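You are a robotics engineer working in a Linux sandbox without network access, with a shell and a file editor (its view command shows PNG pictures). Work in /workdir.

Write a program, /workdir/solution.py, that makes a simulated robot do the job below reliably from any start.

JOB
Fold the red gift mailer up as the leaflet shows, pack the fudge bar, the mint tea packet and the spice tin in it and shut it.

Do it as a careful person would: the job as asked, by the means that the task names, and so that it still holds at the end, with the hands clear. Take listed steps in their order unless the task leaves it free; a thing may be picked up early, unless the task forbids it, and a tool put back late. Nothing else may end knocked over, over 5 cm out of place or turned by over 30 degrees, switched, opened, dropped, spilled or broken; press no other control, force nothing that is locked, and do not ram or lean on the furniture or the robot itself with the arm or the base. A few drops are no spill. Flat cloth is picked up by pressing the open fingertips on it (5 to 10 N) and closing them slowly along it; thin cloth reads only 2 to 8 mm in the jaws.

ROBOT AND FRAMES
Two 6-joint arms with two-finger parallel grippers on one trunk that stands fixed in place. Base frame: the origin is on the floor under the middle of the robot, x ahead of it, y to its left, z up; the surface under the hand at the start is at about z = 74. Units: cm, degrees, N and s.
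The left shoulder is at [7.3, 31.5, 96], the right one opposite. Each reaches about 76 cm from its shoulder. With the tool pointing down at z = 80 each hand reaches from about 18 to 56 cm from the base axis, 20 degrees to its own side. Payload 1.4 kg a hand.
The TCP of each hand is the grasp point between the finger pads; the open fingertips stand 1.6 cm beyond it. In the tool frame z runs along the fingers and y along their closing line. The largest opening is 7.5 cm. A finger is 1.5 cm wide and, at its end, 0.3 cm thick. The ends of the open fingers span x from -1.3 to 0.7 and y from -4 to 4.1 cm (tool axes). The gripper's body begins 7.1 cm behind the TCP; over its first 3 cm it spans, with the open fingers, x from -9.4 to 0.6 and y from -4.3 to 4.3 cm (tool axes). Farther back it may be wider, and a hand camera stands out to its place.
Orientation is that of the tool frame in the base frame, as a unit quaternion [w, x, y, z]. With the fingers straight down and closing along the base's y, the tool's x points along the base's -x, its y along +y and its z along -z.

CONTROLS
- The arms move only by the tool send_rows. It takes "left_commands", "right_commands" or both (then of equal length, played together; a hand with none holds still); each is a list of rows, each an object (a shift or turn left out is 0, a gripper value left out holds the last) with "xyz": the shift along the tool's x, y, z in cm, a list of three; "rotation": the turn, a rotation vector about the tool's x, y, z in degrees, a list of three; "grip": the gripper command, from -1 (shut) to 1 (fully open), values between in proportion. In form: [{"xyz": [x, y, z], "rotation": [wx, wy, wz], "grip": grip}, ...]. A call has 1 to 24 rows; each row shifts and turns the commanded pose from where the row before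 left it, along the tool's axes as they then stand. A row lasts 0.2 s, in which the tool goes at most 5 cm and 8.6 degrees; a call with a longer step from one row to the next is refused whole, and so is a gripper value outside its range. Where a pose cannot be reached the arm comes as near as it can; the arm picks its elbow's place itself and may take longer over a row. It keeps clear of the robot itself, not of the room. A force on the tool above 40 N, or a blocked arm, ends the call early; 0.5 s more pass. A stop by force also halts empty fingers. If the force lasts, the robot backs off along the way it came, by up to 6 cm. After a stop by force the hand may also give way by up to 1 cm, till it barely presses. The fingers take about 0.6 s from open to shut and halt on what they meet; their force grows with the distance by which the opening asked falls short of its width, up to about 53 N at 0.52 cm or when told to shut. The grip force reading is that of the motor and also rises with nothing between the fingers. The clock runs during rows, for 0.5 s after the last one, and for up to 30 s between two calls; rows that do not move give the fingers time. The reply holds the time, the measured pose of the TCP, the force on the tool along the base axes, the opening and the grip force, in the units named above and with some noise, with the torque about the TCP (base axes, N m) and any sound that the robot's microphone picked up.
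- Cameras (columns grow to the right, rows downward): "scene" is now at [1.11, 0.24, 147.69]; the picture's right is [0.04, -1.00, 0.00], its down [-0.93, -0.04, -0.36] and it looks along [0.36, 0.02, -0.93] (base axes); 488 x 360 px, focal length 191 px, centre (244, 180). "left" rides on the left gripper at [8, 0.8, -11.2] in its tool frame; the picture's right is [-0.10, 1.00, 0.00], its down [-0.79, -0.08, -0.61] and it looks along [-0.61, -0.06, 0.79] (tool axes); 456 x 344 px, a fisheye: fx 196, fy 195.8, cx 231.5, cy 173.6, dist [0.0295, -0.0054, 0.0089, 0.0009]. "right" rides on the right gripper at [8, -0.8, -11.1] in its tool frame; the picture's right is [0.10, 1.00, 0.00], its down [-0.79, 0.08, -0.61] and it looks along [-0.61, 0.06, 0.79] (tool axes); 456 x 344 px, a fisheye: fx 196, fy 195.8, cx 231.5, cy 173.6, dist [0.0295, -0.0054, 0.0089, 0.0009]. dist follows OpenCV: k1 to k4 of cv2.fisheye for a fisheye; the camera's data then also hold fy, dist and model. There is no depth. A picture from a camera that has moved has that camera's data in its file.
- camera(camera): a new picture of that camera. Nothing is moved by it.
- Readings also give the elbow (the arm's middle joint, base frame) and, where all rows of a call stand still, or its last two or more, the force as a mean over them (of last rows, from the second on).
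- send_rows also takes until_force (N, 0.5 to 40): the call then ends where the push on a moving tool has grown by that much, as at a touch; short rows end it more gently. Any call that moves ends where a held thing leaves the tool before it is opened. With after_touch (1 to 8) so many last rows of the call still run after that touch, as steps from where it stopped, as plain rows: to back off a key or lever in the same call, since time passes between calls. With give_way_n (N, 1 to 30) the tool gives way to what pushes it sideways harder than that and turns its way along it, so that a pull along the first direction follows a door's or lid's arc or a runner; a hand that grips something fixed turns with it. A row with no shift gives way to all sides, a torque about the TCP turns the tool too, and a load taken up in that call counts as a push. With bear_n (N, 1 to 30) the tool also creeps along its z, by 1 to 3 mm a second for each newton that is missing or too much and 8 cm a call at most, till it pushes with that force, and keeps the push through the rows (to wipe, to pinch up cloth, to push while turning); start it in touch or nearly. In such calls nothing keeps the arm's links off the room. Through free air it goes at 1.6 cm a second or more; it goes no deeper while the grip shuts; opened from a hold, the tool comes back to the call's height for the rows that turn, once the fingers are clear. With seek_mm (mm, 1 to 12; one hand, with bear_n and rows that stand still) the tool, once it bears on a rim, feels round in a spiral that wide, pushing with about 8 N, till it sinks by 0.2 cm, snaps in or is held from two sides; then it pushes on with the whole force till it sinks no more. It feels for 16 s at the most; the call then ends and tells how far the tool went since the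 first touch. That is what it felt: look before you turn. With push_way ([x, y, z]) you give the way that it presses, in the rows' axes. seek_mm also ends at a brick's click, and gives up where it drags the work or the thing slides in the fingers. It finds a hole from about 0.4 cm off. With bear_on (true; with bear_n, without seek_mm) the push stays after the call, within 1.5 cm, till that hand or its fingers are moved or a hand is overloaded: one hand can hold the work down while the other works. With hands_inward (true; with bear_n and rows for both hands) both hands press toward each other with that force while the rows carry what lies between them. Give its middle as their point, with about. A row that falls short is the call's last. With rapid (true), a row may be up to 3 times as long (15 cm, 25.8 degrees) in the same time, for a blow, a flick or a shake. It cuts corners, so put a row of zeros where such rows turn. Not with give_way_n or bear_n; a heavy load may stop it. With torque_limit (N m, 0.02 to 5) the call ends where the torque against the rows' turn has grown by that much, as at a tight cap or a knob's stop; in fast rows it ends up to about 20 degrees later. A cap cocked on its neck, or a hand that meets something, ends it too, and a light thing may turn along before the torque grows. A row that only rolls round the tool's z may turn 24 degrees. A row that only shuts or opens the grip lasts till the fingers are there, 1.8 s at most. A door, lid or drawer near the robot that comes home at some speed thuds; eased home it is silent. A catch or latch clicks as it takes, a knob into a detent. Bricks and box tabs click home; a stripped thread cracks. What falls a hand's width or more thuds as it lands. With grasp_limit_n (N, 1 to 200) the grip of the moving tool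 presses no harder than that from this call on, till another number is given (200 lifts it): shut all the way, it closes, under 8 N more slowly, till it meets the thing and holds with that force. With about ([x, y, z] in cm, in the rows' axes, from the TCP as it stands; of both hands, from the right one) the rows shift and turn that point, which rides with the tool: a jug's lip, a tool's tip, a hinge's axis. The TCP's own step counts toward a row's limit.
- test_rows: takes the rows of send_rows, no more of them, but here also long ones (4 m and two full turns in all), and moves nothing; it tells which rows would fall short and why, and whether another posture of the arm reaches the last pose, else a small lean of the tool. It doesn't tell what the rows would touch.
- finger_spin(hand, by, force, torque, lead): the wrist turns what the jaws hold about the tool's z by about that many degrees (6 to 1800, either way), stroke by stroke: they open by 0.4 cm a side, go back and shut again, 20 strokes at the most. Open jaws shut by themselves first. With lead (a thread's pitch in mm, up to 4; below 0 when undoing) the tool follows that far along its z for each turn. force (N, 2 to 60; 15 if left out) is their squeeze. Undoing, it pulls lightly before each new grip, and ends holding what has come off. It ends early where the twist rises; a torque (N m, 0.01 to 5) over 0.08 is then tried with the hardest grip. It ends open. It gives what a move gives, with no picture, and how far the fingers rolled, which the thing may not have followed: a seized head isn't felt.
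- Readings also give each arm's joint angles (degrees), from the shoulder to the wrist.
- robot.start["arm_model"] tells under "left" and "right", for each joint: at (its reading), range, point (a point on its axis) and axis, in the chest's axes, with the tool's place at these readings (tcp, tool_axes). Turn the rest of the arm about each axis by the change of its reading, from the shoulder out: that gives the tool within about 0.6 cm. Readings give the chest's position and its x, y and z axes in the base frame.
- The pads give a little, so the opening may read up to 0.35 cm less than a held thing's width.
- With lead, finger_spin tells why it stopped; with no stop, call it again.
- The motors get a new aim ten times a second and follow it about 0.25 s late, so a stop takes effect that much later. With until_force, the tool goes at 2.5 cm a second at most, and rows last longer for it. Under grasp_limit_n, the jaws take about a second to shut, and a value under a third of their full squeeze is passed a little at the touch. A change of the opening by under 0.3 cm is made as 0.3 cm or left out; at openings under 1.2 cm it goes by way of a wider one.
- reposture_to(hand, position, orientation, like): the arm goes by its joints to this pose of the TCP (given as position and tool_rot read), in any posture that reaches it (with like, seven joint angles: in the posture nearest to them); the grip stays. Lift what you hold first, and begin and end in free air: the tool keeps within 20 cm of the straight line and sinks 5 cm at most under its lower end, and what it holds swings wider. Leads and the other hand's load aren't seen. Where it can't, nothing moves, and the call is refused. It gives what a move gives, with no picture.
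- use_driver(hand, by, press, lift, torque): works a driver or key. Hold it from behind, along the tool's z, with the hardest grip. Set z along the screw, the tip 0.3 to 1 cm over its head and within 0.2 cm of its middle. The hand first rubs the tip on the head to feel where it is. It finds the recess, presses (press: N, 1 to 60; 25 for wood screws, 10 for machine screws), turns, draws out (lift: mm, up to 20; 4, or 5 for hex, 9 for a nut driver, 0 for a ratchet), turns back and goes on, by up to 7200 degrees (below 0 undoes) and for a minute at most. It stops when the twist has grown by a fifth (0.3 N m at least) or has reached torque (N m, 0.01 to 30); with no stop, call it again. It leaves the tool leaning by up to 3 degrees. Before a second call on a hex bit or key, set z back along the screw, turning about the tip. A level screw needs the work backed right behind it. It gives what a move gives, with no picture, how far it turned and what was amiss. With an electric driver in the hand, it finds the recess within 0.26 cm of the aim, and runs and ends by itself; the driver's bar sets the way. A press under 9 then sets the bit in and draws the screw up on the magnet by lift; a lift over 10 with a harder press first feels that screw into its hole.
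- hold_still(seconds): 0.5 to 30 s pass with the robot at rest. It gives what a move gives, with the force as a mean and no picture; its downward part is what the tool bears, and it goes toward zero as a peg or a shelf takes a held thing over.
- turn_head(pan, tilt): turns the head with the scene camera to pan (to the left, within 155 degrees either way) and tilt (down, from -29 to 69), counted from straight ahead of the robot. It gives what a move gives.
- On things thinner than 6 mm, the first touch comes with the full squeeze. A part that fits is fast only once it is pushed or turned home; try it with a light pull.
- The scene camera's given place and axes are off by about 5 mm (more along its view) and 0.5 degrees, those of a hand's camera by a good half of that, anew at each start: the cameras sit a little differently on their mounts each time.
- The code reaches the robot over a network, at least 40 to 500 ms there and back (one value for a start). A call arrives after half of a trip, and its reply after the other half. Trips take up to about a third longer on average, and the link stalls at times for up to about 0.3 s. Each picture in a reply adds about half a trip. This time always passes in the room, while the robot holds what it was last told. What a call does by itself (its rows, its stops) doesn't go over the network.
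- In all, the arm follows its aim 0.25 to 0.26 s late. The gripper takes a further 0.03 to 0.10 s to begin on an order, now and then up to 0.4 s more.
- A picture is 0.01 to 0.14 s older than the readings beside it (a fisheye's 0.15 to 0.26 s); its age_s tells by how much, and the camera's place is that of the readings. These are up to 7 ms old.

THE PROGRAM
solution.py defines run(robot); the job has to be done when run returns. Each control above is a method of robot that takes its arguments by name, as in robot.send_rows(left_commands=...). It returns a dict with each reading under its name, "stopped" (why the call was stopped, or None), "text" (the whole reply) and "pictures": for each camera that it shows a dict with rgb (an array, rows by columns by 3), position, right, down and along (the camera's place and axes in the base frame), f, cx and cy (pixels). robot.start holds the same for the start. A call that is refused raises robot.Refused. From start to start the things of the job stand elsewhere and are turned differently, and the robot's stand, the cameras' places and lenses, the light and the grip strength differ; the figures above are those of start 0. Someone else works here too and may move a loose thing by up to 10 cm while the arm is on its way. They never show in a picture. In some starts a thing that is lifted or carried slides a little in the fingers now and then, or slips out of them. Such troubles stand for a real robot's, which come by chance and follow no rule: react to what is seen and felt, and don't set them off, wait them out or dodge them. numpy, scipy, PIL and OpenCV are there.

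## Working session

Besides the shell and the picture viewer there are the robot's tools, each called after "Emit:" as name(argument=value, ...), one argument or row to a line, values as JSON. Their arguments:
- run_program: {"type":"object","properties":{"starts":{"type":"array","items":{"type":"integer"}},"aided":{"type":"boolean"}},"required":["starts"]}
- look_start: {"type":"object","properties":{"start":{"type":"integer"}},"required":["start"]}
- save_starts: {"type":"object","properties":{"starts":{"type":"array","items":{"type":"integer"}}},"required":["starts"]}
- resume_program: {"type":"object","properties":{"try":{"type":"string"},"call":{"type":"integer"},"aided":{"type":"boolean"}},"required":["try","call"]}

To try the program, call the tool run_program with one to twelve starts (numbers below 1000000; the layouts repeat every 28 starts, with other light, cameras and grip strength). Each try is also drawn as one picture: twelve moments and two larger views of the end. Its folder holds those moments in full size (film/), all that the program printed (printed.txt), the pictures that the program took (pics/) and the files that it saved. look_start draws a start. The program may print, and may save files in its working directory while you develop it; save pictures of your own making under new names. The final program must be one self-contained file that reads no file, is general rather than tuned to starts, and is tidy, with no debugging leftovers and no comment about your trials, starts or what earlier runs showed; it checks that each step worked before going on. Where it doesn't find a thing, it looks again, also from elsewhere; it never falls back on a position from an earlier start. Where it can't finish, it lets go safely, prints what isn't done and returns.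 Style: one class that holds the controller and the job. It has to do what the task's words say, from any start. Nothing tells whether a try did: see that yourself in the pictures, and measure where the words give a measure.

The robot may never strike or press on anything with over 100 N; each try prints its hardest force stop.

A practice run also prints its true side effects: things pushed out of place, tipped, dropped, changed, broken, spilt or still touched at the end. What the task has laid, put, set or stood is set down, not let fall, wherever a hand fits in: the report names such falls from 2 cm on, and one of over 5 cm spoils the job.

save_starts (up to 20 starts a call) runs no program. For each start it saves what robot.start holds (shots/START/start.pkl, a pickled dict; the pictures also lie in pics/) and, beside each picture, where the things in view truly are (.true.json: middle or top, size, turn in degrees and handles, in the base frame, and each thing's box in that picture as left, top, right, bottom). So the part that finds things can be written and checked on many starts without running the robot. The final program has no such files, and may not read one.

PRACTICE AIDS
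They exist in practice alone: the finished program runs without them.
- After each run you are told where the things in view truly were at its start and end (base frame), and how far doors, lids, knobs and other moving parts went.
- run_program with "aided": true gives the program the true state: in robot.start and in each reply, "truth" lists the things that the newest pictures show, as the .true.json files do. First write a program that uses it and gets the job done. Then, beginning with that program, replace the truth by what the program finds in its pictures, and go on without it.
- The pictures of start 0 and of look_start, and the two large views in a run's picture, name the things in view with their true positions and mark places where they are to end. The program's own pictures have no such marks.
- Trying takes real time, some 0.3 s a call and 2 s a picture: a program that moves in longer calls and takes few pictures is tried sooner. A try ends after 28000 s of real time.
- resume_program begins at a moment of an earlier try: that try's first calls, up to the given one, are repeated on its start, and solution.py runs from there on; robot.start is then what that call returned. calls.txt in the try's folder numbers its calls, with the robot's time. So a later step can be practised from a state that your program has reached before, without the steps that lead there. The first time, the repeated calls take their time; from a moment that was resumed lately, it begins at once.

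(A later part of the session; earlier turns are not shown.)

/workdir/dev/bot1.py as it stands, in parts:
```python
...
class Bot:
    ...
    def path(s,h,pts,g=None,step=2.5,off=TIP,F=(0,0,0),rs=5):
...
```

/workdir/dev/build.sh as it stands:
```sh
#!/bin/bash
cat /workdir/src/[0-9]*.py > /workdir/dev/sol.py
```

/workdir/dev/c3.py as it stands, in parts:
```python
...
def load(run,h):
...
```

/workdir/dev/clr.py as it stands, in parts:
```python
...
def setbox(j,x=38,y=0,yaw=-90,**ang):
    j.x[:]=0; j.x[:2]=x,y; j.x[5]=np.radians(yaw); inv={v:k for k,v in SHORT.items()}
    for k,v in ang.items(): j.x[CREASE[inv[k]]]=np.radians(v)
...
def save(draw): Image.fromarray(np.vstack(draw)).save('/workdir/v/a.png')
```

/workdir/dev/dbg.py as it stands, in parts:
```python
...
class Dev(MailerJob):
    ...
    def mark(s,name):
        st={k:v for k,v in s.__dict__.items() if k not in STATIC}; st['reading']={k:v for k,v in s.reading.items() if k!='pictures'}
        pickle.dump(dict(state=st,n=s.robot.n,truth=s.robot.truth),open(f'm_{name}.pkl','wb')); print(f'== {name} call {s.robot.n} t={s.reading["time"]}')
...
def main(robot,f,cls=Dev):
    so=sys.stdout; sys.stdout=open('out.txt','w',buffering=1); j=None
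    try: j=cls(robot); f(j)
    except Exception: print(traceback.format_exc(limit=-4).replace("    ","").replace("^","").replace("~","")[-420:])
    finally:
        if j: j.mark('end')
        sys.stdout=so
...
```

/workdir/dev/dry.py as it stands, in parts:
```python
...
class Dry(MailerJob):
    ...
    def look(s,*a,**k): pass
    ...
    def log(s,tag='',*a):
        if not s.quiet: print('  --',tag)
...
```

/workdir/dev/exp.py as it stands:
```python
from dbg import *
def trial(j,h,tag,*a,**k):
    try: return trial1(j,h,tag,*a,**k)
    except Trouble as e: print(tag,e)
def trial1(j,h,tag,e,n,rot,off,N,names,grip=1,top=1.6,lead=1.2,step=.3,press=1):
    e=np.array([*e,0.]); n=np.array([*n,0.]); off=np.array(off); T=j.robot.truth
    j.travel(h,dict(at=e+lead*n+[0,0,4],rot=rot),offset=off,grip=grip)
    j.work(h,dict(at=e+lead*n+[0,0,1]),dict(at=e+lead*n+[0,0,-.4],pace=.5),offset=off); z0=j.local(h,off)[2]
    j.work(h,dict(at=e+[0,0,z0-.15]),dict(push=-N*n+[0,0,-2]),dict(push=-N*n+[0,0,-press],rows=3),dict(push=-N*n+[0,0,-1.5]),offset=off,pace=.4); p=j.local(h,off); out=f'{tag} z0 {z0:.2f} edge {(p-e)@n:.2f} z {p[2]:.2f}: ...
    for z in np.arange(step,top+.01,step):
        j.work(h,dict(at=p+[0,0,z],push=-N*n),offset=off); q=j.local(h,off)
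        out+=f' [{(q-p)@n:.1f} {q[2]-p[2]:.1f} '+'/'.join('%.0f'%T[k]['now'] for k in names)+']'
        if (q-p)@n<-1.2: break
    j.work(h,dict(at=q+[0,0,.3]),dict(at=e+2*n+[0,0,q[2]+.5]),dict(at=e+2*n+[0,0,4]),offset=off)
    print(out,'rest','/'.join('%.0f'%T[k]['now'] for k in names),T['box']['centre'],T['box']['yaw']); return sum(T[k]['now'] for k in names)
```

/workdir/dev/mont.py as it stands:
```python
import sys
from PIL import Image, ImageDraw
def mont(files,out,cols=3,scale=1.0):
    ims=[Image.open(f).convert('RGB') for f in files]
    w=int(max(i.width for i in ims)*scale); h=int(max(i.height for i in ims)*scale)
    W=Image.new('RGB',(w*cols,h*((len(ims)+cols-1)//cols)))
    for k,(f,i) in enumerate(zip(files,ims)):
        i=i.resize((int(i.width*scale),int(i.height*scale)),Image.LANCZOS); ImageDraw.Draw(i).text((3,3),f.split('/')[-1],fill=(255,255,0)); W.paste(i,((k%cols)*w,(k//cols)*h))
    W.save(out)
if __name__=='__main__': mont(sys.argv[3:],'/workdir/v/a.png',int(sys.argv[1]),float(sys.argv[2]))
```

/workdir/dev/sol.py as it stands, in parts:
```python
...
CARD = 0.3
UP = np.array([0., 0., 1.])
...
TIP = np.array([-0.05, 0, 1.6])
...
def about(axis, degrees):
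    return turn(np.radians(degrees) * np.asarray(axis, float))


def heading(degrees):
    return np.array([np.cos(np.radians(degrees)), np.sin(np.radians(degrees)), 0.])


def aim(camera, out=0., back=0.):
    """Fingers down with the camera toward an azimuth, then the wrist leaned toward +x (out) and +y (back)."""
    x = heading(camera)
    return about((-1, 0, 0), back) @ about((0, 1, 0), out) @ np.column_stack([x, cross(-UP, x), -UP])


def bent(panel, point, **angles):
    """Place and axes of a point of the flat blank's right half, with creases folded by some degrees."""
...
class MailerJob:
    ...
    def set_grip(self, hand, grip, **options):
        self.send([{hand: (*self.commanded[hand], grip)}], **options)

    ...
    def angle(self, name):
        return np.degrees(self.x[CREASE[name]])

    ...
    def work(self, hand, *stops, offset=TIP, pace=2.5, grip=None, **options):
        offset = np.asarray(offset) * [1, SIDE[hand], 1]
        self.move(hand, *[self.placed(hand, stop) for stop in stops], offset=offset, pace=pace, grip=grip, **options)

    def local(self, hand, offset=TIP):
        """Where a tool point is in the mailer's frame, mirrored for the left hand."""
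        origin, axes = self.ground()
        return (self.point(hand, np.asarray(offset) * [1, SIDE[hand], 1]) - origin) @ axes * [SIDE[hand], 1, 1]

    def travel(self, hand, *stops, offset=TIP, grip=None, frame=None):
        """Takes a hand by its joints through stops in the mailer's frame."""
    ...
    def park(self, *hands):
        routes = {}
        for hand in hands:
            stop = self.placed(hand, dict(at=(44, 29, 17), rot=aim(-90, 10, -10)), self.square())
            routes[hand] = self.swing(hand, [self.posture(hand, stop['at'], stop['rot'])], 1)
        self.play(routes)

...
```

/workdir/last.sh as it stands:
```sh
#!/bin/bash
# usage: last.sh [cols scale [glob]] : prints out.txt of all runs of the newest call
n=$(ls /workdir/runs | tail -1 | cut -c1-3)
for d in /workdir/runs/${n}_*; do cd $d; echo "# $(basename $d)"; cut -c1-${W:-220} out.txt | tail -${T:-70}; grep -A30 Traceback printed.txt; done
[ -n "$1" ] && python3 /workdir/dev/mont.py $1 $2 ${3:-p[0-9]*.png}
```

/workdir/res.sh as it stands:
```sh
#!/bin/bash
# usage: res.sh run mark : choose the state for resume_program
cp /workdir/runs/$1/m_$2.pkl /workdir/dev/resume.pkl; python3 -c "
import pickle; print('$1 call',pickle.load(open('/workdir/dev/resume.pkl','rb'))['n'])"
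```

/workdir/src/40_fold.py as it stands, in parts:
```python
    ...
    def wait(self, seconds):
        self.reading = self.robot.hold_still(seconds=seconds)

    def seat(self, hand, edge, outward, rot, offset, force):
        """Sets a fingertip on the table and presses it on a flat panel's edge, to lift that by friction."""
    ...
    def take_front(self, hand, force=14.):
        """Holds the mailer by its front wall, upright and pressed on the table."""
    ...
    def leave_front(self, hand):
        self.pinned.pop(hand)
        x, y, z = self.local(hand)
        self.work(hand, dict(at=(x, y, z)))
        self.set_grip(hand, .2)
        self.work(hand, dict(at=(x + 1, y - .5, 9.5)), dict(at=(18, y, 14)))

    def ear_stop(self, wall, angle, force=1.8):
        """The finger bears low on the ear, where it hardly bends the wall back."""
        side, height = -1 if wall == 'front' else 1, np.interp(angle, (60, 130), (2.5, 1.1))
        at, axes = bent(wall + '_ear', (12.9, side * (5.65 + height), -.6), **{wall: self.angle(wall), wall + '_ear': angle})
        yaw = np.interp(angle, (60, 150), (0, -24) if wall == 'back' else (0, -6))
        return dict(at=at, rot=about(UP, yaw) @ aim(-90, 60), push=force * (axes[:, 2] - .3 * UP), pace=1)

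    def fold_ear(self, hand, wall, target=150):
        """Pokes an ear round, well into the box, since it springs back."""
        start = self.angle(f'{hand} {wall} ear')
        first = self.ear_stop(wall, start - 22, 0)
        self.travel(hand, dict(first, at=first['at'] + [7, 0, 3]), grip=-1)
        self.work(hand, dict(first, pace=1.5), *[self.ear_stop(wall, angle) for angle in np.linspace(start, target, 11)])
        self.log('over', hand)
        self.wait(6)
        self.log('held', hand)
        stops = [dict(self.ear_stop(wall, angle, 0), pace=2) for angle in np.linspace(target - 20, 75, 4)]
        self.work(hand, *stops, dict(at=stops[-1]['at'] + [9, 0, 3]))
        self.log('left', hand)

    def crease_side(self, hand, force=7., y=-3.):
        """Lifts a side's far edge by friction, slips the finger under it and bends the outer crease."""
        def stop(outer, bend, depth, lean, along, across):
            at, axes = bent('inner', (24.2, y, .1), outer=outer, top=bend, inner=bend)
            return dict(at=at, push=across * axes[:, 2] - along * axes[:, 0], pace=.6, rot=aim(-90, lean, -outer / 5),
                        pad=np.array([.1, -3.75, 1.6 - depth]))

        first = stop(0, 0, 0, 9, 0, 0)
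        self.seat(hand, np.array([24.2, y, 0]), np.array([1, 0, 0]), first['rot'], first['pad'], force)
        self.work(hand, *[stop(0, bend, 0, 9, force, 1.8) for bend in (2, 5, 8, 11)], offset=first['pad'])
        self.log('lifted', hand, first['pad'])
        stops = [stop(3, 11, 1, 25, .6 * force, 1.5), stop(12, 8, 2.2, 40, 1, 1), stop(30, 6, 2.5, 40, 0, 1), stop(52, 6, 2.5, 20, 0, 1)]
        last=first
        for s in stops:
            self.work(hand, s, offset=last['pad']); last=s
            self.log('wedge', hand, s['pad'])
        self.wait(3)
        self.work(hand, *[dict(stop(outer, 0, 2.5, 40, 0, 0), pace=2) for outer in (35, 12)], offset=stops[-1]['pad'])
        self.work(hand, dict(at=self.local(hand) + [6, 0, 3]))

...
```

View /workdir/v/mosaic.png

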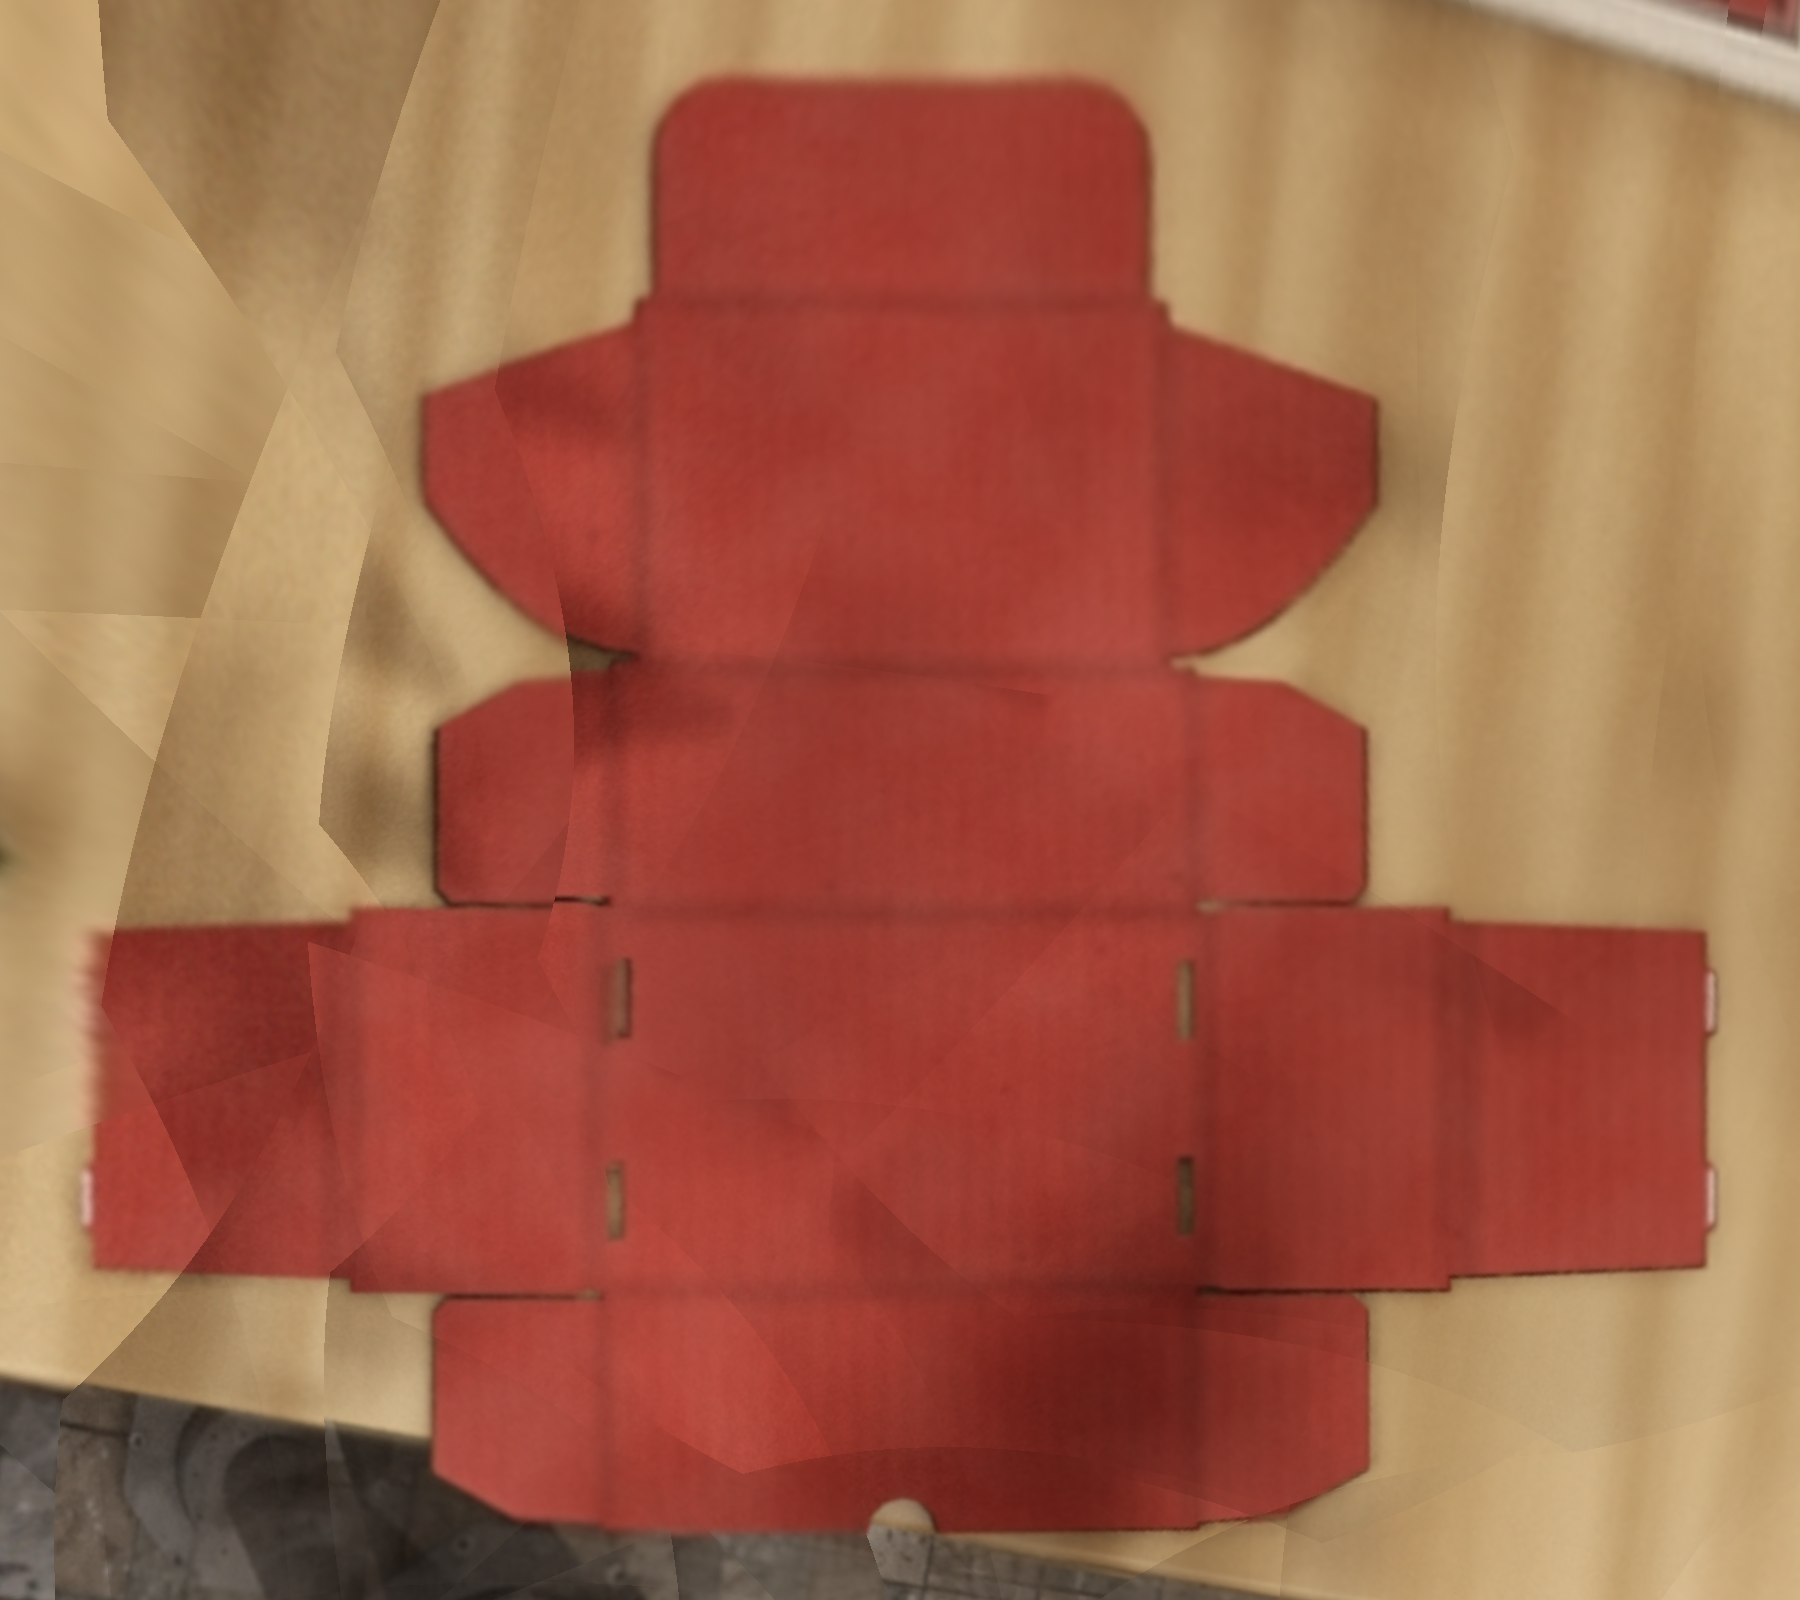

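```bash
cd /workdir; ls runs/003_start0 runs/004_start0 runs/005_start9 pics| head -80; cat shots/12/pics/000_scene.true.json | python3 -c "
import json,sys
d=json.load(sys.stdin)
for t in d[15:]: print(json.dumps(t)[:330])"
```

```text
pics:

runs/003_start0:
calls.txt
film
film.png
pics
printed.txt
solution.py

runs/004_start0:
calls.txt
film
film.png
front_open.pkl
front_open.png
front_shut.pkl
front_shut.png
leaf1.pkl
leaf1.png
log.pkl
own_open.pkl
own_open.png
own_shut.pkl
own_shut.png
pics
printed.txt
sc.pkl
sc.png
side_open.pkl
side_open.png
side_shut.pkl
side_shut.png
solution.py

runs/005_start9:
calls.txt
film
film.png
front_open.pkl
front_open.png
front_shut.pkl
front_shut.png
log.pkl
p023_scene.pkl
p023_scene.png
p031_right.pkl
p031_right.png
pics
printed.txt
side_open.pkl
side_open.png
side_shut.pkl
side_shut.png
solution.pyTraceback (most recent call last):
  File "<string>", line 4, in <module>
    for t in d[15:]: print(json.dumps(t)[:330])
             ~^^^^^
KeyError: slice(15, None, None)
```

```bash
cd /workdir; python3 -c "
from PIL import Image
im=Image.open('runs/004_start0/leaf1.png'); im.resize((im.width*3,im.height*3),Image.LANCZOS).save('v/a.png')"; python3 -c "
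import json,sys
d=json.load(open('/workdir/shots/12/pics/000_scene.true.json'))
for t in d['things'][15:]: print(json.dumps(t)[:330])
print([k for k in d])"
```

```text
{"name": "red gift mailer lid", "centre": [60.6, -0.1, 74.1], "moves": "turns", "axis": [-0.1, -0.99, 0.0], "pivot": [55.1, 0.5, 74.1], "now": -0.0, "shut_open": [90.0, 0.0], "box": [221, 182, 254, 200]}
['time_s', 'things']
```

View /workdir/v/a.png

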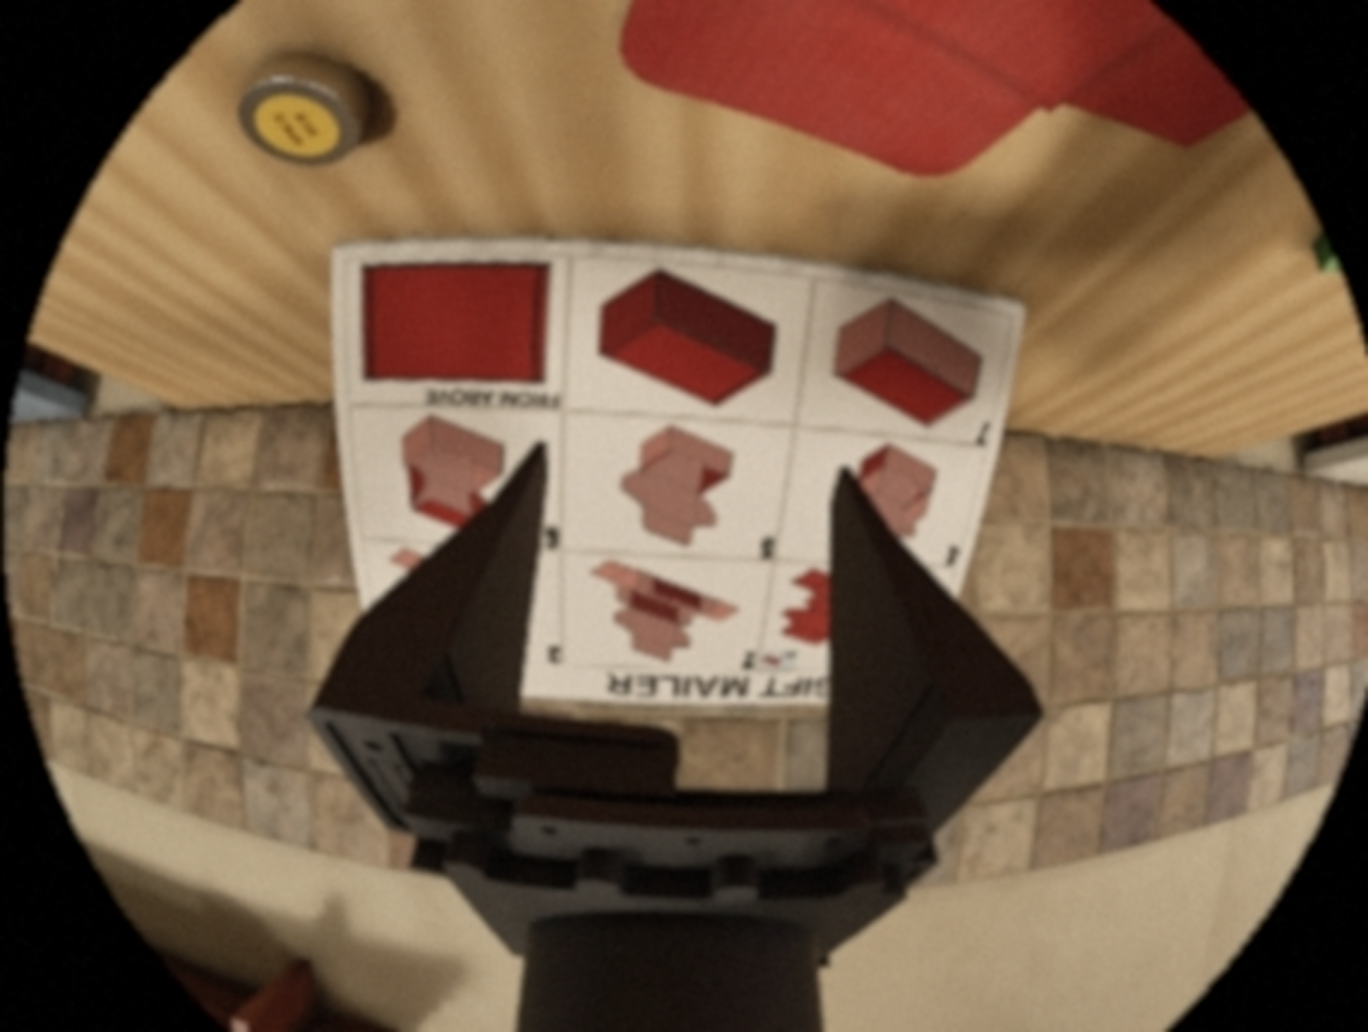

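```bash
cd /workdir; python3 - <<'E'
s=open('src/40_fold.py').read()
i=s.index('    def crease_side(')
s=s[:i]+'''    def crease_side(self, hand, target=57., force=7., y=-3.):
        """Lifts a side's far edge by friction, so that it stays high enough for a finger to get under."""
        def stop(angle, along, across):
            at, axes = bent('inner', (24.2, y, .1), top=.27 * angle, inner=.73 * angle)
            return dict(at=at, push=across * axes[:, 2] - along * axes[:, 0], pace=.6)

        pad = np.array([.1, -3.75, 1.6])
        self.seat(hand, np.array([24.2, y, 0]), np.array([1, 0, 0]), aim(-90, 9), pad, force)
        self.work(hand, *[stop(angle, np.interp(angle, (20, 55), (force, 3)), 1.9) for angle in np.linspace(4, target, 9)], offset=pad)
        self.log('lifted', hand, pad)
        self.wait(3)
        self.work(hand, *[dict(stop(angle, 0, 0), pace=1.5) for angle in (.7 * target, .4 * target)], offset=pad)
        self.work(hand, dict(at=self.local(hand, pad) + [8, 0, 1]), dict(at=(33, y, 8)), offset=pad)

    def straighten_back(self, hand):
        """Pushes the back wall upright again, where its crease's friction keeps it."""
        rot, behind = about(UP, 8) @ aim(-90, 60), bent('back', (0, 11, -3), back=self.angle('back'))[0][1]
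        self.travel(hand, dict(at=(17, behind, 6), rot=rot), grip=-1)
        self.work(hand, dict(at=(7.3, behind, 4.5), pace=2), dict(at=(7.3, 6.4, 4.5), pace=.7))
        self.log('straight', hand)
        self.work(hand, dict(at=(7.3, 8.3, 4.5)), dict(at=(17, 8.3, 6)))

    def roll_side(self, hand, y=-2.3):
        """Raises an outer wall, then rolls its inner wall over between the fingers and squeezes it home."""
        def under(outer, radius):
            at, axes = bent('outer', (9.33 + radius, y, -.2), outer=outer)
            return dict(at=at, push=14 / radius * axes[:, 2], pace=.9)

        def over(roll, top, radius, lean, width=0.):
            way, face = heading(90 + roll)[[0, 2, 1]], heading(roll)[[0, 2, 1]]
            at = np.array([9.33, y, 7.45]) + .68 * heading(90 + top)[[0, 2, 1]] + radius * way + CARD / 2 * face
            width = max(width, (9.55 - at[0]) / np.cos(np.radians(lean)))
            return dict(at=at, rot=aim(-90, lean, -21), pad=np.array([0, width / 2, 1.6]), pace=.7,
                        push=-face * np.interp(roll, (10, 35), (2, 15 / (radius + .6))) * [roll < 90, 0, 1])

        self.travel(hand, dict(at=(29, y, 3), rot=aim(-90, 55, -20)), grip=-1)
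        self.work(hand, dict(at=(25, y, .9)), dict(at=(19, y, 1.1), pace=1.5))
        self.log('under', hand)
        self.work(hand, *[under(*stage) for stage in ((25, 8), (38, 6.5), (50, 6), (62, 6), (75, 6), (87, 6.5))])
        self.log('up', hand)
        last = TIP
        for stage in ((8, 0, 1.5, 55, 3), (35, 20, 1.6, 50, 3.5), (55, 38, 1.6, 42, 3.5), (75, 55, 1.6, 32, 3.5),
                      (100, 75, 1.7, 20), (120, 85, 2.2, 12), (135, 88, 3.5, 8), (150, 88, 4.5, 3, 3.3)):
            stop = over(*stage)
            self.work(hand, stop, offset=last)
            last = stop['pad']
            self.log(f"{stage[0]} {self.reading[hand + '_gripper_width']}", hand, last)
        self.work(hand, dict(at=(8.2, y, 1.1), rot=aim(-90, 0, -21), pace=.6))
        self.set_grip(hand, -1, grasp_limit_n=30)
        self.log(f"squeezed {self.reading[hand + '_gripper_width']}", hand)
        self.work(hand, dict(at=(8.9, y, 1.1), rows=3))
        self.log(f"shut {self.reading[hand + '_gripper_width']}", hand)
        self.set_grip(hand, -.2)
        self.work(hand, dict(at=(8.9, y, 10)))

    def latch_side(self, hand, force=22.):
        """Presses on a side's ridge, which clicks the tabs into their slots."""
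        self.travel(hand, dict(at=(9, -1, 10), rot=aim(0)), grip=-.4)
        self.work(hand, dict(at=(8.9, -1, 7.9), pace=.8), dict(push=(0, 0, -force), rows=6))
        self.log(f"pressed {self.reading.get('heard')}", hand)
        self.work(hand, dict(at=(8.9, -1, 8)), dict(at=(10, -2, 11)))
'''
open('src/40_fold.py','w').write(s)
E
bash dev/build.sh
cat > dev/d1.py <<'E'
from dry import *
j=Dry(); setbox(j,37,1.1,-90,front=88,back=88,rfe=90,rbe=90,ro=90,rt=80,ri=99,lbe=-30)
j.take_front('right'); j.ignore=('lfe','lbe')
j.fold_ear('left','back',160); setbox(j,37,1.1,-90,front=88,back=88,rfe=90,rbe=90,ro=90,rt=80,ri=99,lbe=95,lfe=95)
j.crease_side('left'); setbox(j,37,1.1,-90,front=88,back=88,rfe=90,rbe=90,ro=90,rt=80,ri=99,lbe=90,lfe=90,lo=90,lt=80,li=99)
j.ignore=('li','lo','lt'); j.roll_side('left'); j.latch_side('left')
E
cd dev; python3 d1.py | cut -c1-200; cd ..
cat > solution.py <<'E'
import sys; sys.path.insert(0,'/workdir/dev')
from exp import *
def job(j):
    j.work('right',dict(at=(20,-4,13))); j.park('right'); j.leave_front('left'); j.park('left'); j.look()
    h='left'; j.take_front('right'); j.look()
    j.fold_ear(h,'back',160); j.look(); j.fold_ear(h,'front',156); j.look(); j.mark('g')
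    j.crease_side(h); j.look(); j.mark('h')
    j.roll_side(h); j.look(); j.mark('i')
    j.latch_side(h); j.look()
def run(robot): main(robot,job)
E
./res.sh 055_start12 end
```

```text
r 19: 
r 6: 
r 3: r:f+/front 0.0@0-2; r:f-/front 0.0@0-2
  -- front held 7.5
l 9: 
l+r 28: l:cam/lfe 0.0@26-27; l:f-/back 0.0@26-27; l:f+/back 0.0@26-27; l:rail/lw 0.3@26-27
  -- over
  -- held
l+r 12: l:f-/back 0.0@0-0; l:f+/back 0.4@0-0; l:cam/lfe 0.5@0-0; l:rail/lw 0.6@0-0
  -- left
l 8: 
l+r 14: 
  -- seated
l+r 18: l:f-/lw 0.0@10-17; l:rail/lw 0.0@14-17
  -- lifted
l+r 5: l:f-/lw 0.0@0-2; l:rail/lw 0.6@0-0
l+r 6: 
l 8: 
l+r 6: 
  -- under
l+r 15: 
  -- up
l+r 6: 
  -- 8 7.5
l+r 3: 
  -- 35 7.5
l+r 3: 
  -- 55 7.5
l+r 3: 
  -- 75 7.5
l+r 3: l:f+/lfe 0.4@2-2; l:cmd cam/plat 3.4@2-2
  -- 100 7.5
l+r 2: l:f+/lfe 0.4@0-1; l:cmd cam/plat 3.4@0-1
  -- 120 7.5
l+r 3: l:f+/lfe 0.4@0-2
  -- 135 7.5
l+r 3: l:f+/lfe 0.4@0-2
  -- 150 7.5
l+r 5: l:f-/front 0.0@2-4; l:f+/lfe 0.5@0-0; l:rail/front 0.7@4-4; l:rail/lt 0.7@4-4; l:rail/lo 0.8@4-4; l:rail/li 0.9@4-4
  -- squeezed 7.5
l+r 3: l:f-/lfe 0.0@0-2; l:f+/front 0.0@0-2; l:f-/front 0.0@0-2; l:f+/lfe 0.0@0-2; l:f+/lbe 0.4@0-2; l:f-/lbe 0.4@2-2; l:rail/front 0.7@0-2
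  -- shut 7.5
l+r 4: 
l 14: l:j5/flap 0.0@10-13; l:rail/flap 0.6@6-8; LR rail/rail 1.1@8-13; LR rail/f- 1.2@10-13
l+r 9: l:j5/flap 0.0@0-8; LR rail/rail 0.3@0-8; LR f-/rail 0.4@0-8; LR rail/f- 0.8@0-8; LR f-/f- 0.8@0-8; LR rail/f+ 1.5@2-8
  -- pressed None
l+r 7: l:j5/flap 0.0@0-4; LR rail/rail 0.3@0-4; LR f-/rail 0.4@0-4; LR rail/f- 0.8@0-4; LR f-/f- 0.8@0-4; LR rail/f+ 1.5@0-4
055_start12 call 194
```

```bash
cd /workdir; python3 - <<'E'
s=open('src/40_fold.py').read()
s=s.replace("return dict(at=at, push=across * axes[:, 2] - along * axes[:, 0], pace=.6)\n\n        pad","return dict(at=at, rot=aim(-90, 9, -angle / 4), push=across * axes[:, 2] - along * axes[:, 0], pace=.6)\n\n        pad")
i=s.index("        self.work(hand, dict(at=(8.2, y, 1.1)")
s=s[:i]+'''        self.work(hand, dict(at=(8.2, -1.3, 1.1), rot=aim(-90, 0, -21), pace=.6))
        self.set_grip(hand, -1, grasp_limit_n=30)
        self.log(f"squeezed {self.reading[hand + '_gripper_width']}", hand)
        self.work(hand, dict(at=(self.local(hand)[0] + .2, -1.3, 1.1), rows=3))
        self.log(f"shut {self.reading[hand + '_gripper_width']}", hand)
        x = self.local(hand)[0]
        self.set_grip(hand, -.2)
        self.work(hand, dict(at=(x, -1.3, 9.5)))
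        return x

    def latch_side(self, hand, x, force=22.):
        """Presses on a side's ridge, which clicks the tabs into their slots."""
        self.work(hand, dict(at=(x, -.5, 9.5), grip=-1, rows=4), dict(at=(x, -.5, 7.8), pace=.6), dict(push=(0, 0, -force), rows=6))
        self.log(f"pressed {self.reading.get('heard')}", hand)
        self.work(hand, dict(at=(x, -.5, 8)), dict(at=(x + 1, -1.5, 11)), dict(at=(20, -4, 13)))
'''
open('src/40_fold.py','w').write(s)
s=open('solution.py').read()
s=s.replace("j.roll_side(h); j.look()","j.ridge=j.roll_side(h); j.look()").replace("j.latch_side(h)","j.latch_side(h,j.ridge)")
open('solution.py','w').write(s)
E
bash dev/build.sh
```

```text
(no output)
```

Emit:
resume_program(
  try="055_start12",
  call=194,
  aided=true,
)

```text
start 12: the program ran to its end; ended at 548 s after 51 calls; force stops 0; side effects: treats front is still touched; picture: runs/056_start12/film.png
truly, at the start (base frame, cm): red gift mailer middle [42.2, 1.8, 74.1], turned -96.0 degrees; fudge bar middle [56.1, 19.9, 74.9], turned 15.0 degrees; red gift mailer inside top [42.6, 1.8, 74.3], turned -96.0 degrees; mint tea packet middle [46.1, 33.8, 74.9], turned 78.0 degrees; spice tin middle [44.4, -36.0, 74.9], turned -123.0 degrees; red gift mailer right front ear middle [31.9, -8.7, 74.1], turned to -0.0 degrees (shut 90.0, open 0.0); red gift mailer right wall top middle [40.5, -15.1, 74.1], turned to 0.0 degrees (shut 90.0, open 0.0); red gift mailer right outer wall middle [40.9, -11.1, 74.1], turned to -0.0 degrees (shut 90.0, open 0.0); red gift mailer right inner wall middle [40.1, -19.0, 74.1], turned to 0.0 degrees (shut 90.0, open 0.0); red gift mailer front wall middle [33.0, 2.8, 74.1], turned to -0.0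 degrees (shut 90.0, open 0.0); red gift mailer right back ear middle [50.1, -10.6, 74.1], turned to 0.0 degrees (shut 90.0, open 0.0); red gift mailer back wall middle [51.5, 0.8, 74.1], turned to -0.0 degrees (shut 90.0, open 0.0); red gift mailer left front ear middle [34.3, 14.2, 74.1], turned to -0.0 degrees (shut 90.0, open 0.0); red gift mailer right lid wing middle [59.4, -11.0, 74.1], turned to 0.0 degrees (shut 90.0, open 0.0); red gift mailer left outer wall middle [43.6, 14.7, 74.1], turned to -0.0 degrees (shut 90.0, open 0.0); red gift mailer lid middle [60.6, -0.1, 74.1], turned to -0.0 degrees (shut 90.0, open 0.0)
truly, at the end (base frame, cm): red gift mailer middle [37.3, 0.8, 74.2], turned -91.0 degrees; fudge bar middle [56.2, 19.9, 74.9], turned 15.0 degrees; red gift mailer inside top [37.7, 0.8, 74.4], turned -91.0 degrees; red gift mailer front wall middle [31.5, 1.0, 77.8], turned to 88.1 degrees (shut 90.0, open 0.0); red gift mailer right front ear middle [33.8, -8.1, 77.8], turned to 89.5 degrees (shut 90.0, open 0.0); red gift mailer right inner wall middle [37.0, -7.8, 78.0], turned to 99.0 degrees (shut 90.0, open 0.0); red gift mailer right outer wall middle [37.0, -8.5, 77.9], turned to 89.7 degrees (shut 90.0, open 0.0); red gift mailer right wall top middle [36.9, -8.2, 81.6], turned to 80.3 degrees (shut 90.0, open 0.0); red gift mailer right back ear middle [40.2, -8.3, 77.8], turned to 89.5 degrees (shut 90.0, open 0.0); red gift mailer left wall top middle [37.6, 15.2, 79.9], turned to 38.7 degrees (shut 90.0, open 0.0); red gift mailer left inner wall middle [37.5, 12.2, 82.2], turned to 61.6 degrees (shut 90.0, open 0.0); red gift mailer back wall middle [43.0, 0.7, 78.0], turned to 88.4 degrees (shut 90.0, open 0.0); red gift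 mailer left front ear middle [34.2, 9.7, 77.8], turned to 93.9 degrees (shut 90.0, open 0.0); red gift mailer left lid wing middle [43.5, 11.6, 87.0], turned to -0.0 degrees (shut 90.0, open 0.0); red gift mailer left outer wall middle [37.5, 12.7, 76.9], turned to 46.5 degrees (shut 90.0, open 0.0); red gift mailer lid middle [43.2, 0.7, 87.1], turned to -0.9 degrees (shut 90.0, open 0.0)
truly, parts that move: red gift mailer right front ear turns from 90 (shut) to 0 (open) degrees: -0 at the start, -0 to 89.6 on the way, 89.5 at the end; red gift mailer right wall top turns from 90 (shut) to 0 (open) degrees: 0 at the start, 0 to 80.3 on the way, 80.3 at the end; red gift mailer right outer wall turns from 90 (shut) to 0 (open) degrees: -0 at the start, -0 to 89.8 on the way, 89.7 at the end; red gift mailer right inner wall turns from 90 (shut) to 0 (open) degrees: 0 at the start, 0 to 102.7 on the way, 99 at the end; red gift mailer front wall turns from 90 (shut) to 0 (open) degrees: -0 at the start, -0 to 89.2 on the way, 88.1 at the end; red gift mailer right back ear turns from 90 (shut) to 0 (open) degrees: 0 at the start, 0 to 89.8 on the way, 89.5 at the end; red gift mailer back wall turns from 90 (shut) to 0 (open) degrees: -0 at the start, -0 to 88.4 on the way, 88.4 at the end; red gift mailer left front ear turns from 90 (shut) to 0 (open) degrees: -0 at the start, -1 to 164.7 on the way, 93.9 at the end
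```

```bash
cd /workdir; W=200 ./last.sh
```

```text
# 056_start12
201 look | 37.0,0.9,74.1 -91 t0 front=88 back=87 lbe=-29 rfe=89 rbe=89? ro=90 rt=80 ri=99
205 front held 0.22 d 3.2,-5.9,4.2 at 3.5,-6.0,3.9 F 2,-2,14 | 37.1,0.9,74.2 -91 t1 front=88 back=88 lbe=-29? rfe=89 rbe=90 ro=90 rt=80 ri=99
206 look | 37.1,0.9,74.2 -91 t1 front=88 back=88 lbe=-29? rfe=89 rbe=90 ro=90 rt=80 ri=99
209 over d -5.6,3.6,1.3 at -5.7,4.1,1.6 F -3,-4,5 | 37.2,0.9,74.2 -91 t0 front=87 back=88 lbe=-33 rfe=89 rbe=89 ro=90 rt=80 ri=99
210 held d -5.6,3.6,1.3 at -5.6,4.2,1.6 F -3,-4,5 | 37.2,0.9,74.2 -91 t0 front=87 back=88 lbe=-33 rfe=89 rbe=90 ro=90 rt=80 ri=99
211 left d -19.7,2.1,5.5 at -19.8,2.8,5.6 F 2,-5,3 | 37.2,0.9,74.2 -91 t0 front=87 back=88 lbe=-30 rfe=89 rbe=90 ro=90 rt=80 ri=99
212 look | 37.2,0.9,74.2 -91 t0 front=87 back=88 lbe=-30 rfe=89 rbe=90 ro=90 rt=80 ri=99
215 over d -5.7,-3.4,1.4 at -5.9,-4.1,1.4 F -2,4,-5 | 37.2,0.9,74.2 -91 t0 front=87 back=88 lfe=165 lbe=-30 rfe=89 rbe=90 ro=90 rt=80 ri=99
216 held d -5.7,-3.4,1.4 at -5.9,-4.0,1.4 F -2,3,-4 | 37.2,0.9,74.2 -91 t0 front=87 back=88 lfe=164 lbe=-30 rfe=89 rbe=90 ro=90 rt=80 ri=99
217 left d -19.7,-2.2,5.5 at -19.9,-2.2,5.7 F 3,-5,2 | 37.2,0.9,74.2 -91 t0 front=87 back=88 lfe=97 lbe=-30? rfe=89 rbe=89 ro=90 rt=80 ri=99
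218 look | 37.2,0.9,74.2 -91 t0 front=87 back=88 lfe=97 lbe=-30 rfe=89 rbe=89 ro=90 rt=80 ri=99
== g call 218 t=489.0
220 seated d -24.2,-3.0,-0.0 at -24.2,-3.1,0.0 F -7,-3,2 | 37.2,0.9,74.2 -91 t0 front=87 back=88 lfe=97 lbe=-30 rfe=89 rbe=89 ro=90 rt=80 ri=99
221 lifted d -21.1,-3.0,6.1 at -20.5,-3.1,6.3 F -1,5,-0 | 37.2,0.9,74.2 -91 t0 front=87 back=88 lfe=97 lbe=-30? lt=15 li=47 rfe=90 rbe=90 ro=90 rt=80 ri=99
225 look | 37.2,0.9,74.2 -91 t0 front=87 back=88 lfe=97 lbe=-30? lo=4 lt=-4 li=24 rfe=89 rbe=90 ro=90 rt=80 ri=99
== h call 225 t=507.9
227 under d -19.0,-2.3,1.1 at -19.1,-2.6,1.2 F -4,3,-4 | 37.2,0.9,74.2 -91 t0 front=87 back=88 lfe=97 lbe=-30? lo=6 lt=9 li=34 rfe=90 rbe=90 ro=90 rt=80 ri=99
228 up d -10.0,-2.3,6.6 at -10.3,-2.3,6.5 F -4,5,-4 | 37.2,0.8,74.2 -91 t1 front=88 back=89 lid=-2 lfe=97 lbe=-30? lo=81 lt=4 li=24 rfe=90 rbe=90 ro=90 rt=80 ri=99
229 8 2.94 d -9.3,-2.3,9.6 at -9.4,-2.4,9.4 F 2,-1,-5 | 37.2,0.8,74.2 -91 t1 front=88 back=89 lfe=97 lbe=-30? lo=85 lt=6 li=24 rfe=90 rbe=90 ro=90 rt=80 ri=99
230 35 3.53 d -8.3,-2.3,9.5 at -8.2,-2.6,9.5 F -4,6,-1 | 37.2,0.8,74.3 -91 t2 front=89 back=89 lid=-2 lfe=97 lbe=-30? lo=88 lt=12 li=35 rfe=90 rbe=90 ro=90 rt=80 ri=99
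231 55 3.56 d -7.7,-2.3,9.0 at -7.6,-2.7,9.2 F -3,2,0 | 37.2,0.8,74.3 -91 t2 front=89 back=89 lfe=97 lbe=-30? lo=90 lt=16 li=43 rfe=90 rbe=90 ro=90 rt=80 ri=99
232 75 3.56 d -7.3,-2.3,8.4 at -7.2,-2.6,8.4 F -2,-1,1 | 37.2,0.8,74.3 -91 t1 front=88 back=88 lfe=97 lbe=-30? lo=90 lt=40 li=47 rfe=90 rbe=90 ro=90 rt=80 ri=99
233 100 2.77 d -7.0,-2.3,7.5 at -7.4,-2.7,7.2 F -3,-3,4 | 37.2,0.8,74.2 -91 t1 front=88 back=89 lfe=95 lbe=-30? lo=83 lt=69 li=50 rfe=90 rbe=90 ro=90 rt=80 ri=99
234 120 2.83 d -6.7,-2.3,6.5 at -6.8,-2.7,6.9 F -3,-2,6 | 37.2,0.8,74.2 -91 t1 front=88 back=89 lfe=96 lbe=-30? lo=86 lt=64 li=62 rfe=90 rbe=90 ro=90 rt=80 ri=99
235 135 3.58 d -6.1,-2.3,5.1 at -6.0,-2.6,5.3 F -3,-2,4 | 37.2,0.8,74.2 -91 t0 front=87 back=88 lfe=89 lbe=-30? lo=87 lt=65 li=75 rfe=90 rbe=90 ro=90 rt=80 ri=99
236 150 3.3 d -6.3,-2.3,3.7 at -6.0,-2.4,4.0 F -4,-4,3 | 37.2,0.8,74.2 -91 t0 front=87 back=88 lfe=89 lbe=-64 lo=88 lt=68 li=83 rfe=90 rbe=90 ro=90 rt=80 ri=99
238 squeezed 0.87 d -8.2,-1.3,1.1 at -8.6,-1.4,1.4 F -5,-6,4 | 37.2,0.8,74.1 -91 t0 front=87 back=88 lfe=90 lbe=-70 lo=90 lt=69 li=111 rfe=90 rbe=89 ro=90 rt=80 ri=99
239 shut 0.84 d -8.8,-1.3,1.1 at -8.7,-1.4,1.4 F 4,3,-2 | 37.2,0.8,74.2 -91 t0 front=87 back=88 lfe=90 lbe=-70 lo=90 lt=68 li=112 rfe=90 rbe=89 ro=90 rt=80 ri=99
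242 look | 37.3,0.8,74.4 -91 t2 front=89 back=88 lfe=89 lbe=-39 lo=55 lt=41 li=64 rfe=90 rbe=90 ro=90 rt=80 ri=99
== i call 242 t=540.2
243 pressed None d -8.7,-0.2,7.6 at -8.7,-0.8,7.3 F 1,0,22 | 37.3,0.8,74.2 -91 t0 front=89 back=88 lfe=92 lbe=-39 lo=46 lt=45 li=75 rfe=90 rbe=89 ro=90 rt=80 ri=99
245 look | 37.3,0.8,74.2 -91 t1 front=88 back=88 lfe=94 lbe=-39? lo=47 lt=39 li=62 rfe=90 rbe=89 ro=90 rt=80 ri=99
== end call 245 t=547.7
```

```bash
cd /workdir; python3 - <<'E'
s=open('src/40_fold.py').read()
s=s.replace("""        first = self.ear_stop(wall, start - 22, 0)
""","""        first = self.ear_stop(wall, start - 8, 0)
        first['at'] += [0, (-1 if wall == 'front' else 1) * (1.5 - 1.5 * np.sin(np.radians(min(start, 0)))), 0]
""")
open('src/40_fold.py','w').write(s)
E
bash dev/build.sh; sed -i "s/j.take_front('right'); j.look()/j.take_front('right'); j.look(); j.mark('f')/" solution.py
```

```text
(no output)
```

Emit:
resume_program(
  try="055_start12",
  call=194,
  aided=true,
)

```text
start 12: the program ran to its end; ended at 545 s after 51 calls; force stops 0; side effects: treats front is still touched; picture: runs/057_start12/film.png
truly, at the start (base frame, cm): red gift mailer middle [42.2, 1.8, 74.1], turned -96.0 degrees; fudge bar middle [56.1, 19.9, 74.9], turned 15.0 degrees; red gift mailer inside top [42.6, 1.8, 74.3], turned -96.0 degrees; mint tea packet middle [46.1, 33.8, 74.9], turned 78.0 degrees; spice tin middle [44.4, -36.0, 74.9], turned -123.0 degrees; red gift mailer right front ear middle [31.9, -8.7, 74.1], turned to -0.0 degrees (shut 90.0, open 0.0); red gift mailer right wall top middle [40.5, -15.1, 74.1], turned to 0.0 degrees (shut 90.0, open 0.0); red gift mailer right outer wall middle [40.9, -11.1,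 74.1], turned to -0.0 degrees (shut 90.0, open 0.0); red gift mailer right inner wall middle [40.1, -19.0, 74.1], turned to 0.0 degrees (shut 90.0, open 0.0); red gift mailer front wall middle [33.0, 2.8, 74.1], turned to -0.0 degrees (shut 90.0, open 0.0); red gift mailer right back ear middle [50.1, -10.6, 74.1], turned to 0.0 degrees (shut 90.0, open 0.0); red gift mailer back wall middle [51.5, 0.8, 74.1], turned to -0.0 degrees (shut 90.0, open 0.0); red gift mailer left front ear middle [34.3, 14.2, 74.1], turned to -0.0 degrees (shut 90.0, open 0.0); red gift mailer right lid wing middle [59.4, -11.0, 74.1], turned to 0.0 degrees (shut 90.0, open 0.0); red gift mailer left outer wall middle [43.6, 14.7, 74.1], turned to -0.0 degrees (shut 90.0, open 0.0); red gift mailer lid middle [60.6, -0.1, 74.1], turned to -0.0 degrees (shut 90.0, open 0.0)
truly, at the end (base frame, cm): red gift mailer middle [36.9, 0.9, 74.2], turned -91.0 degrees; fudge bar middle [56.2, 19.9, 74.9], turned 15.0 degrees; red gift mailer inside top [37.3, 0.9, 74.3], turned -91.0 degrees; red gift mailer right front ear middle [33.5, -8.0, 77.7], turned to 89.5 degrees (shut 90.0, open 0.0); red gift mailer front wall middle [31.1, 1.0, 77.8], turned to 88.0 degrees (shut 90.0, open 0.0); red gift mailer right inner wall middle [36.8, -7.7, 78.0], turned to 99.1 degrees (shut 90.0, open 0.0); red gift mailer right outer wall middle [36.8, -8.4, 77.8], turned to 89.7 degrees (shut 90.0, open 0.0); red gift mailer right wall top middle [36.8, -8.1, 81.5], turned to 80.3 degrees (shut 90.0, open 0.0); red gift mailer right back ear middle [40.0, -8.1, 77.7], turned to 89.5 degrees (shut 90.0, open 0.0); red gift mailer back wall middle [42.6, 0.9, 77.8], turned to 88.5 degrees (shut 90.0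, open 0.0); red gift mailer left wall top middle [36.9, 10.0, 81.6], turned to 69.4 degrees (shut 90.0, open 0.0); red gift mailer left lid wing middle [43.0, 11.8, 86.9], turned to -0.0 degrees (shut 90.0, open 0.0); red gift mailer left front ear middle [33.7, 10.0, 77.7], turned to 89.5 degrees (shut 90.0, open 0.0); red gift mailer left inner wall middle [36.9, 9.6, 78.1], turned to 109.3 degrees (shut 90.0, open 0.0); red gift mailer lid middle [42.9, 0.9, 86.9], turned to -0.8 degrees (shut 90.0, open 0.0); red gift mailer right lid wing middle [42.8, -10.0, 86.9], turned to 0.8 degrees (shut 90.0, open 0.0)
truly, parts that move: red gift mailer right front ear turns from 90 (shut) to 0 (open) degrees: -0 at the start, -0 to 89.5 on the way, 89.5 at the end; red gift mailer right wall top turns from 90 (shut) to 0 (open) degrees: 0 at the start, 0 to 80.3 on the way, 80.3 at the end; red gift mailer right outer wall turns from 90 (shut) to 0 (open) degrees: -0 at the start, -0 to 89.7 on the way, 89.7 at the end; red gift mailer right inner wall turns from 90 (shut) to 0 (open) degrees: 0 at the start, 0 to 99.1 on the way, 99.1 at the end; red gift mailer front wall turns from 90 (shut) to 0 (open) degrees: -0 at the start, -0 to 88.3 on the way, 88 at the end; red gift mailer right back ear turns from 90 (shut) to 0 (open) degrees: 0 at the start, 0 to 89.5 on the way, 89.5 at the end; red gift mailer back wall turns from 90 (shut) to 0 (open) degrees: -0 at the start, -0 to 88.5 on the way, 88.5 at the end; red gift mailer left front ear turns from 90 (shut) to 0 (open) degrees: -0 at the start, -1 to 166.5 on the way, 89.5 at the end
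```

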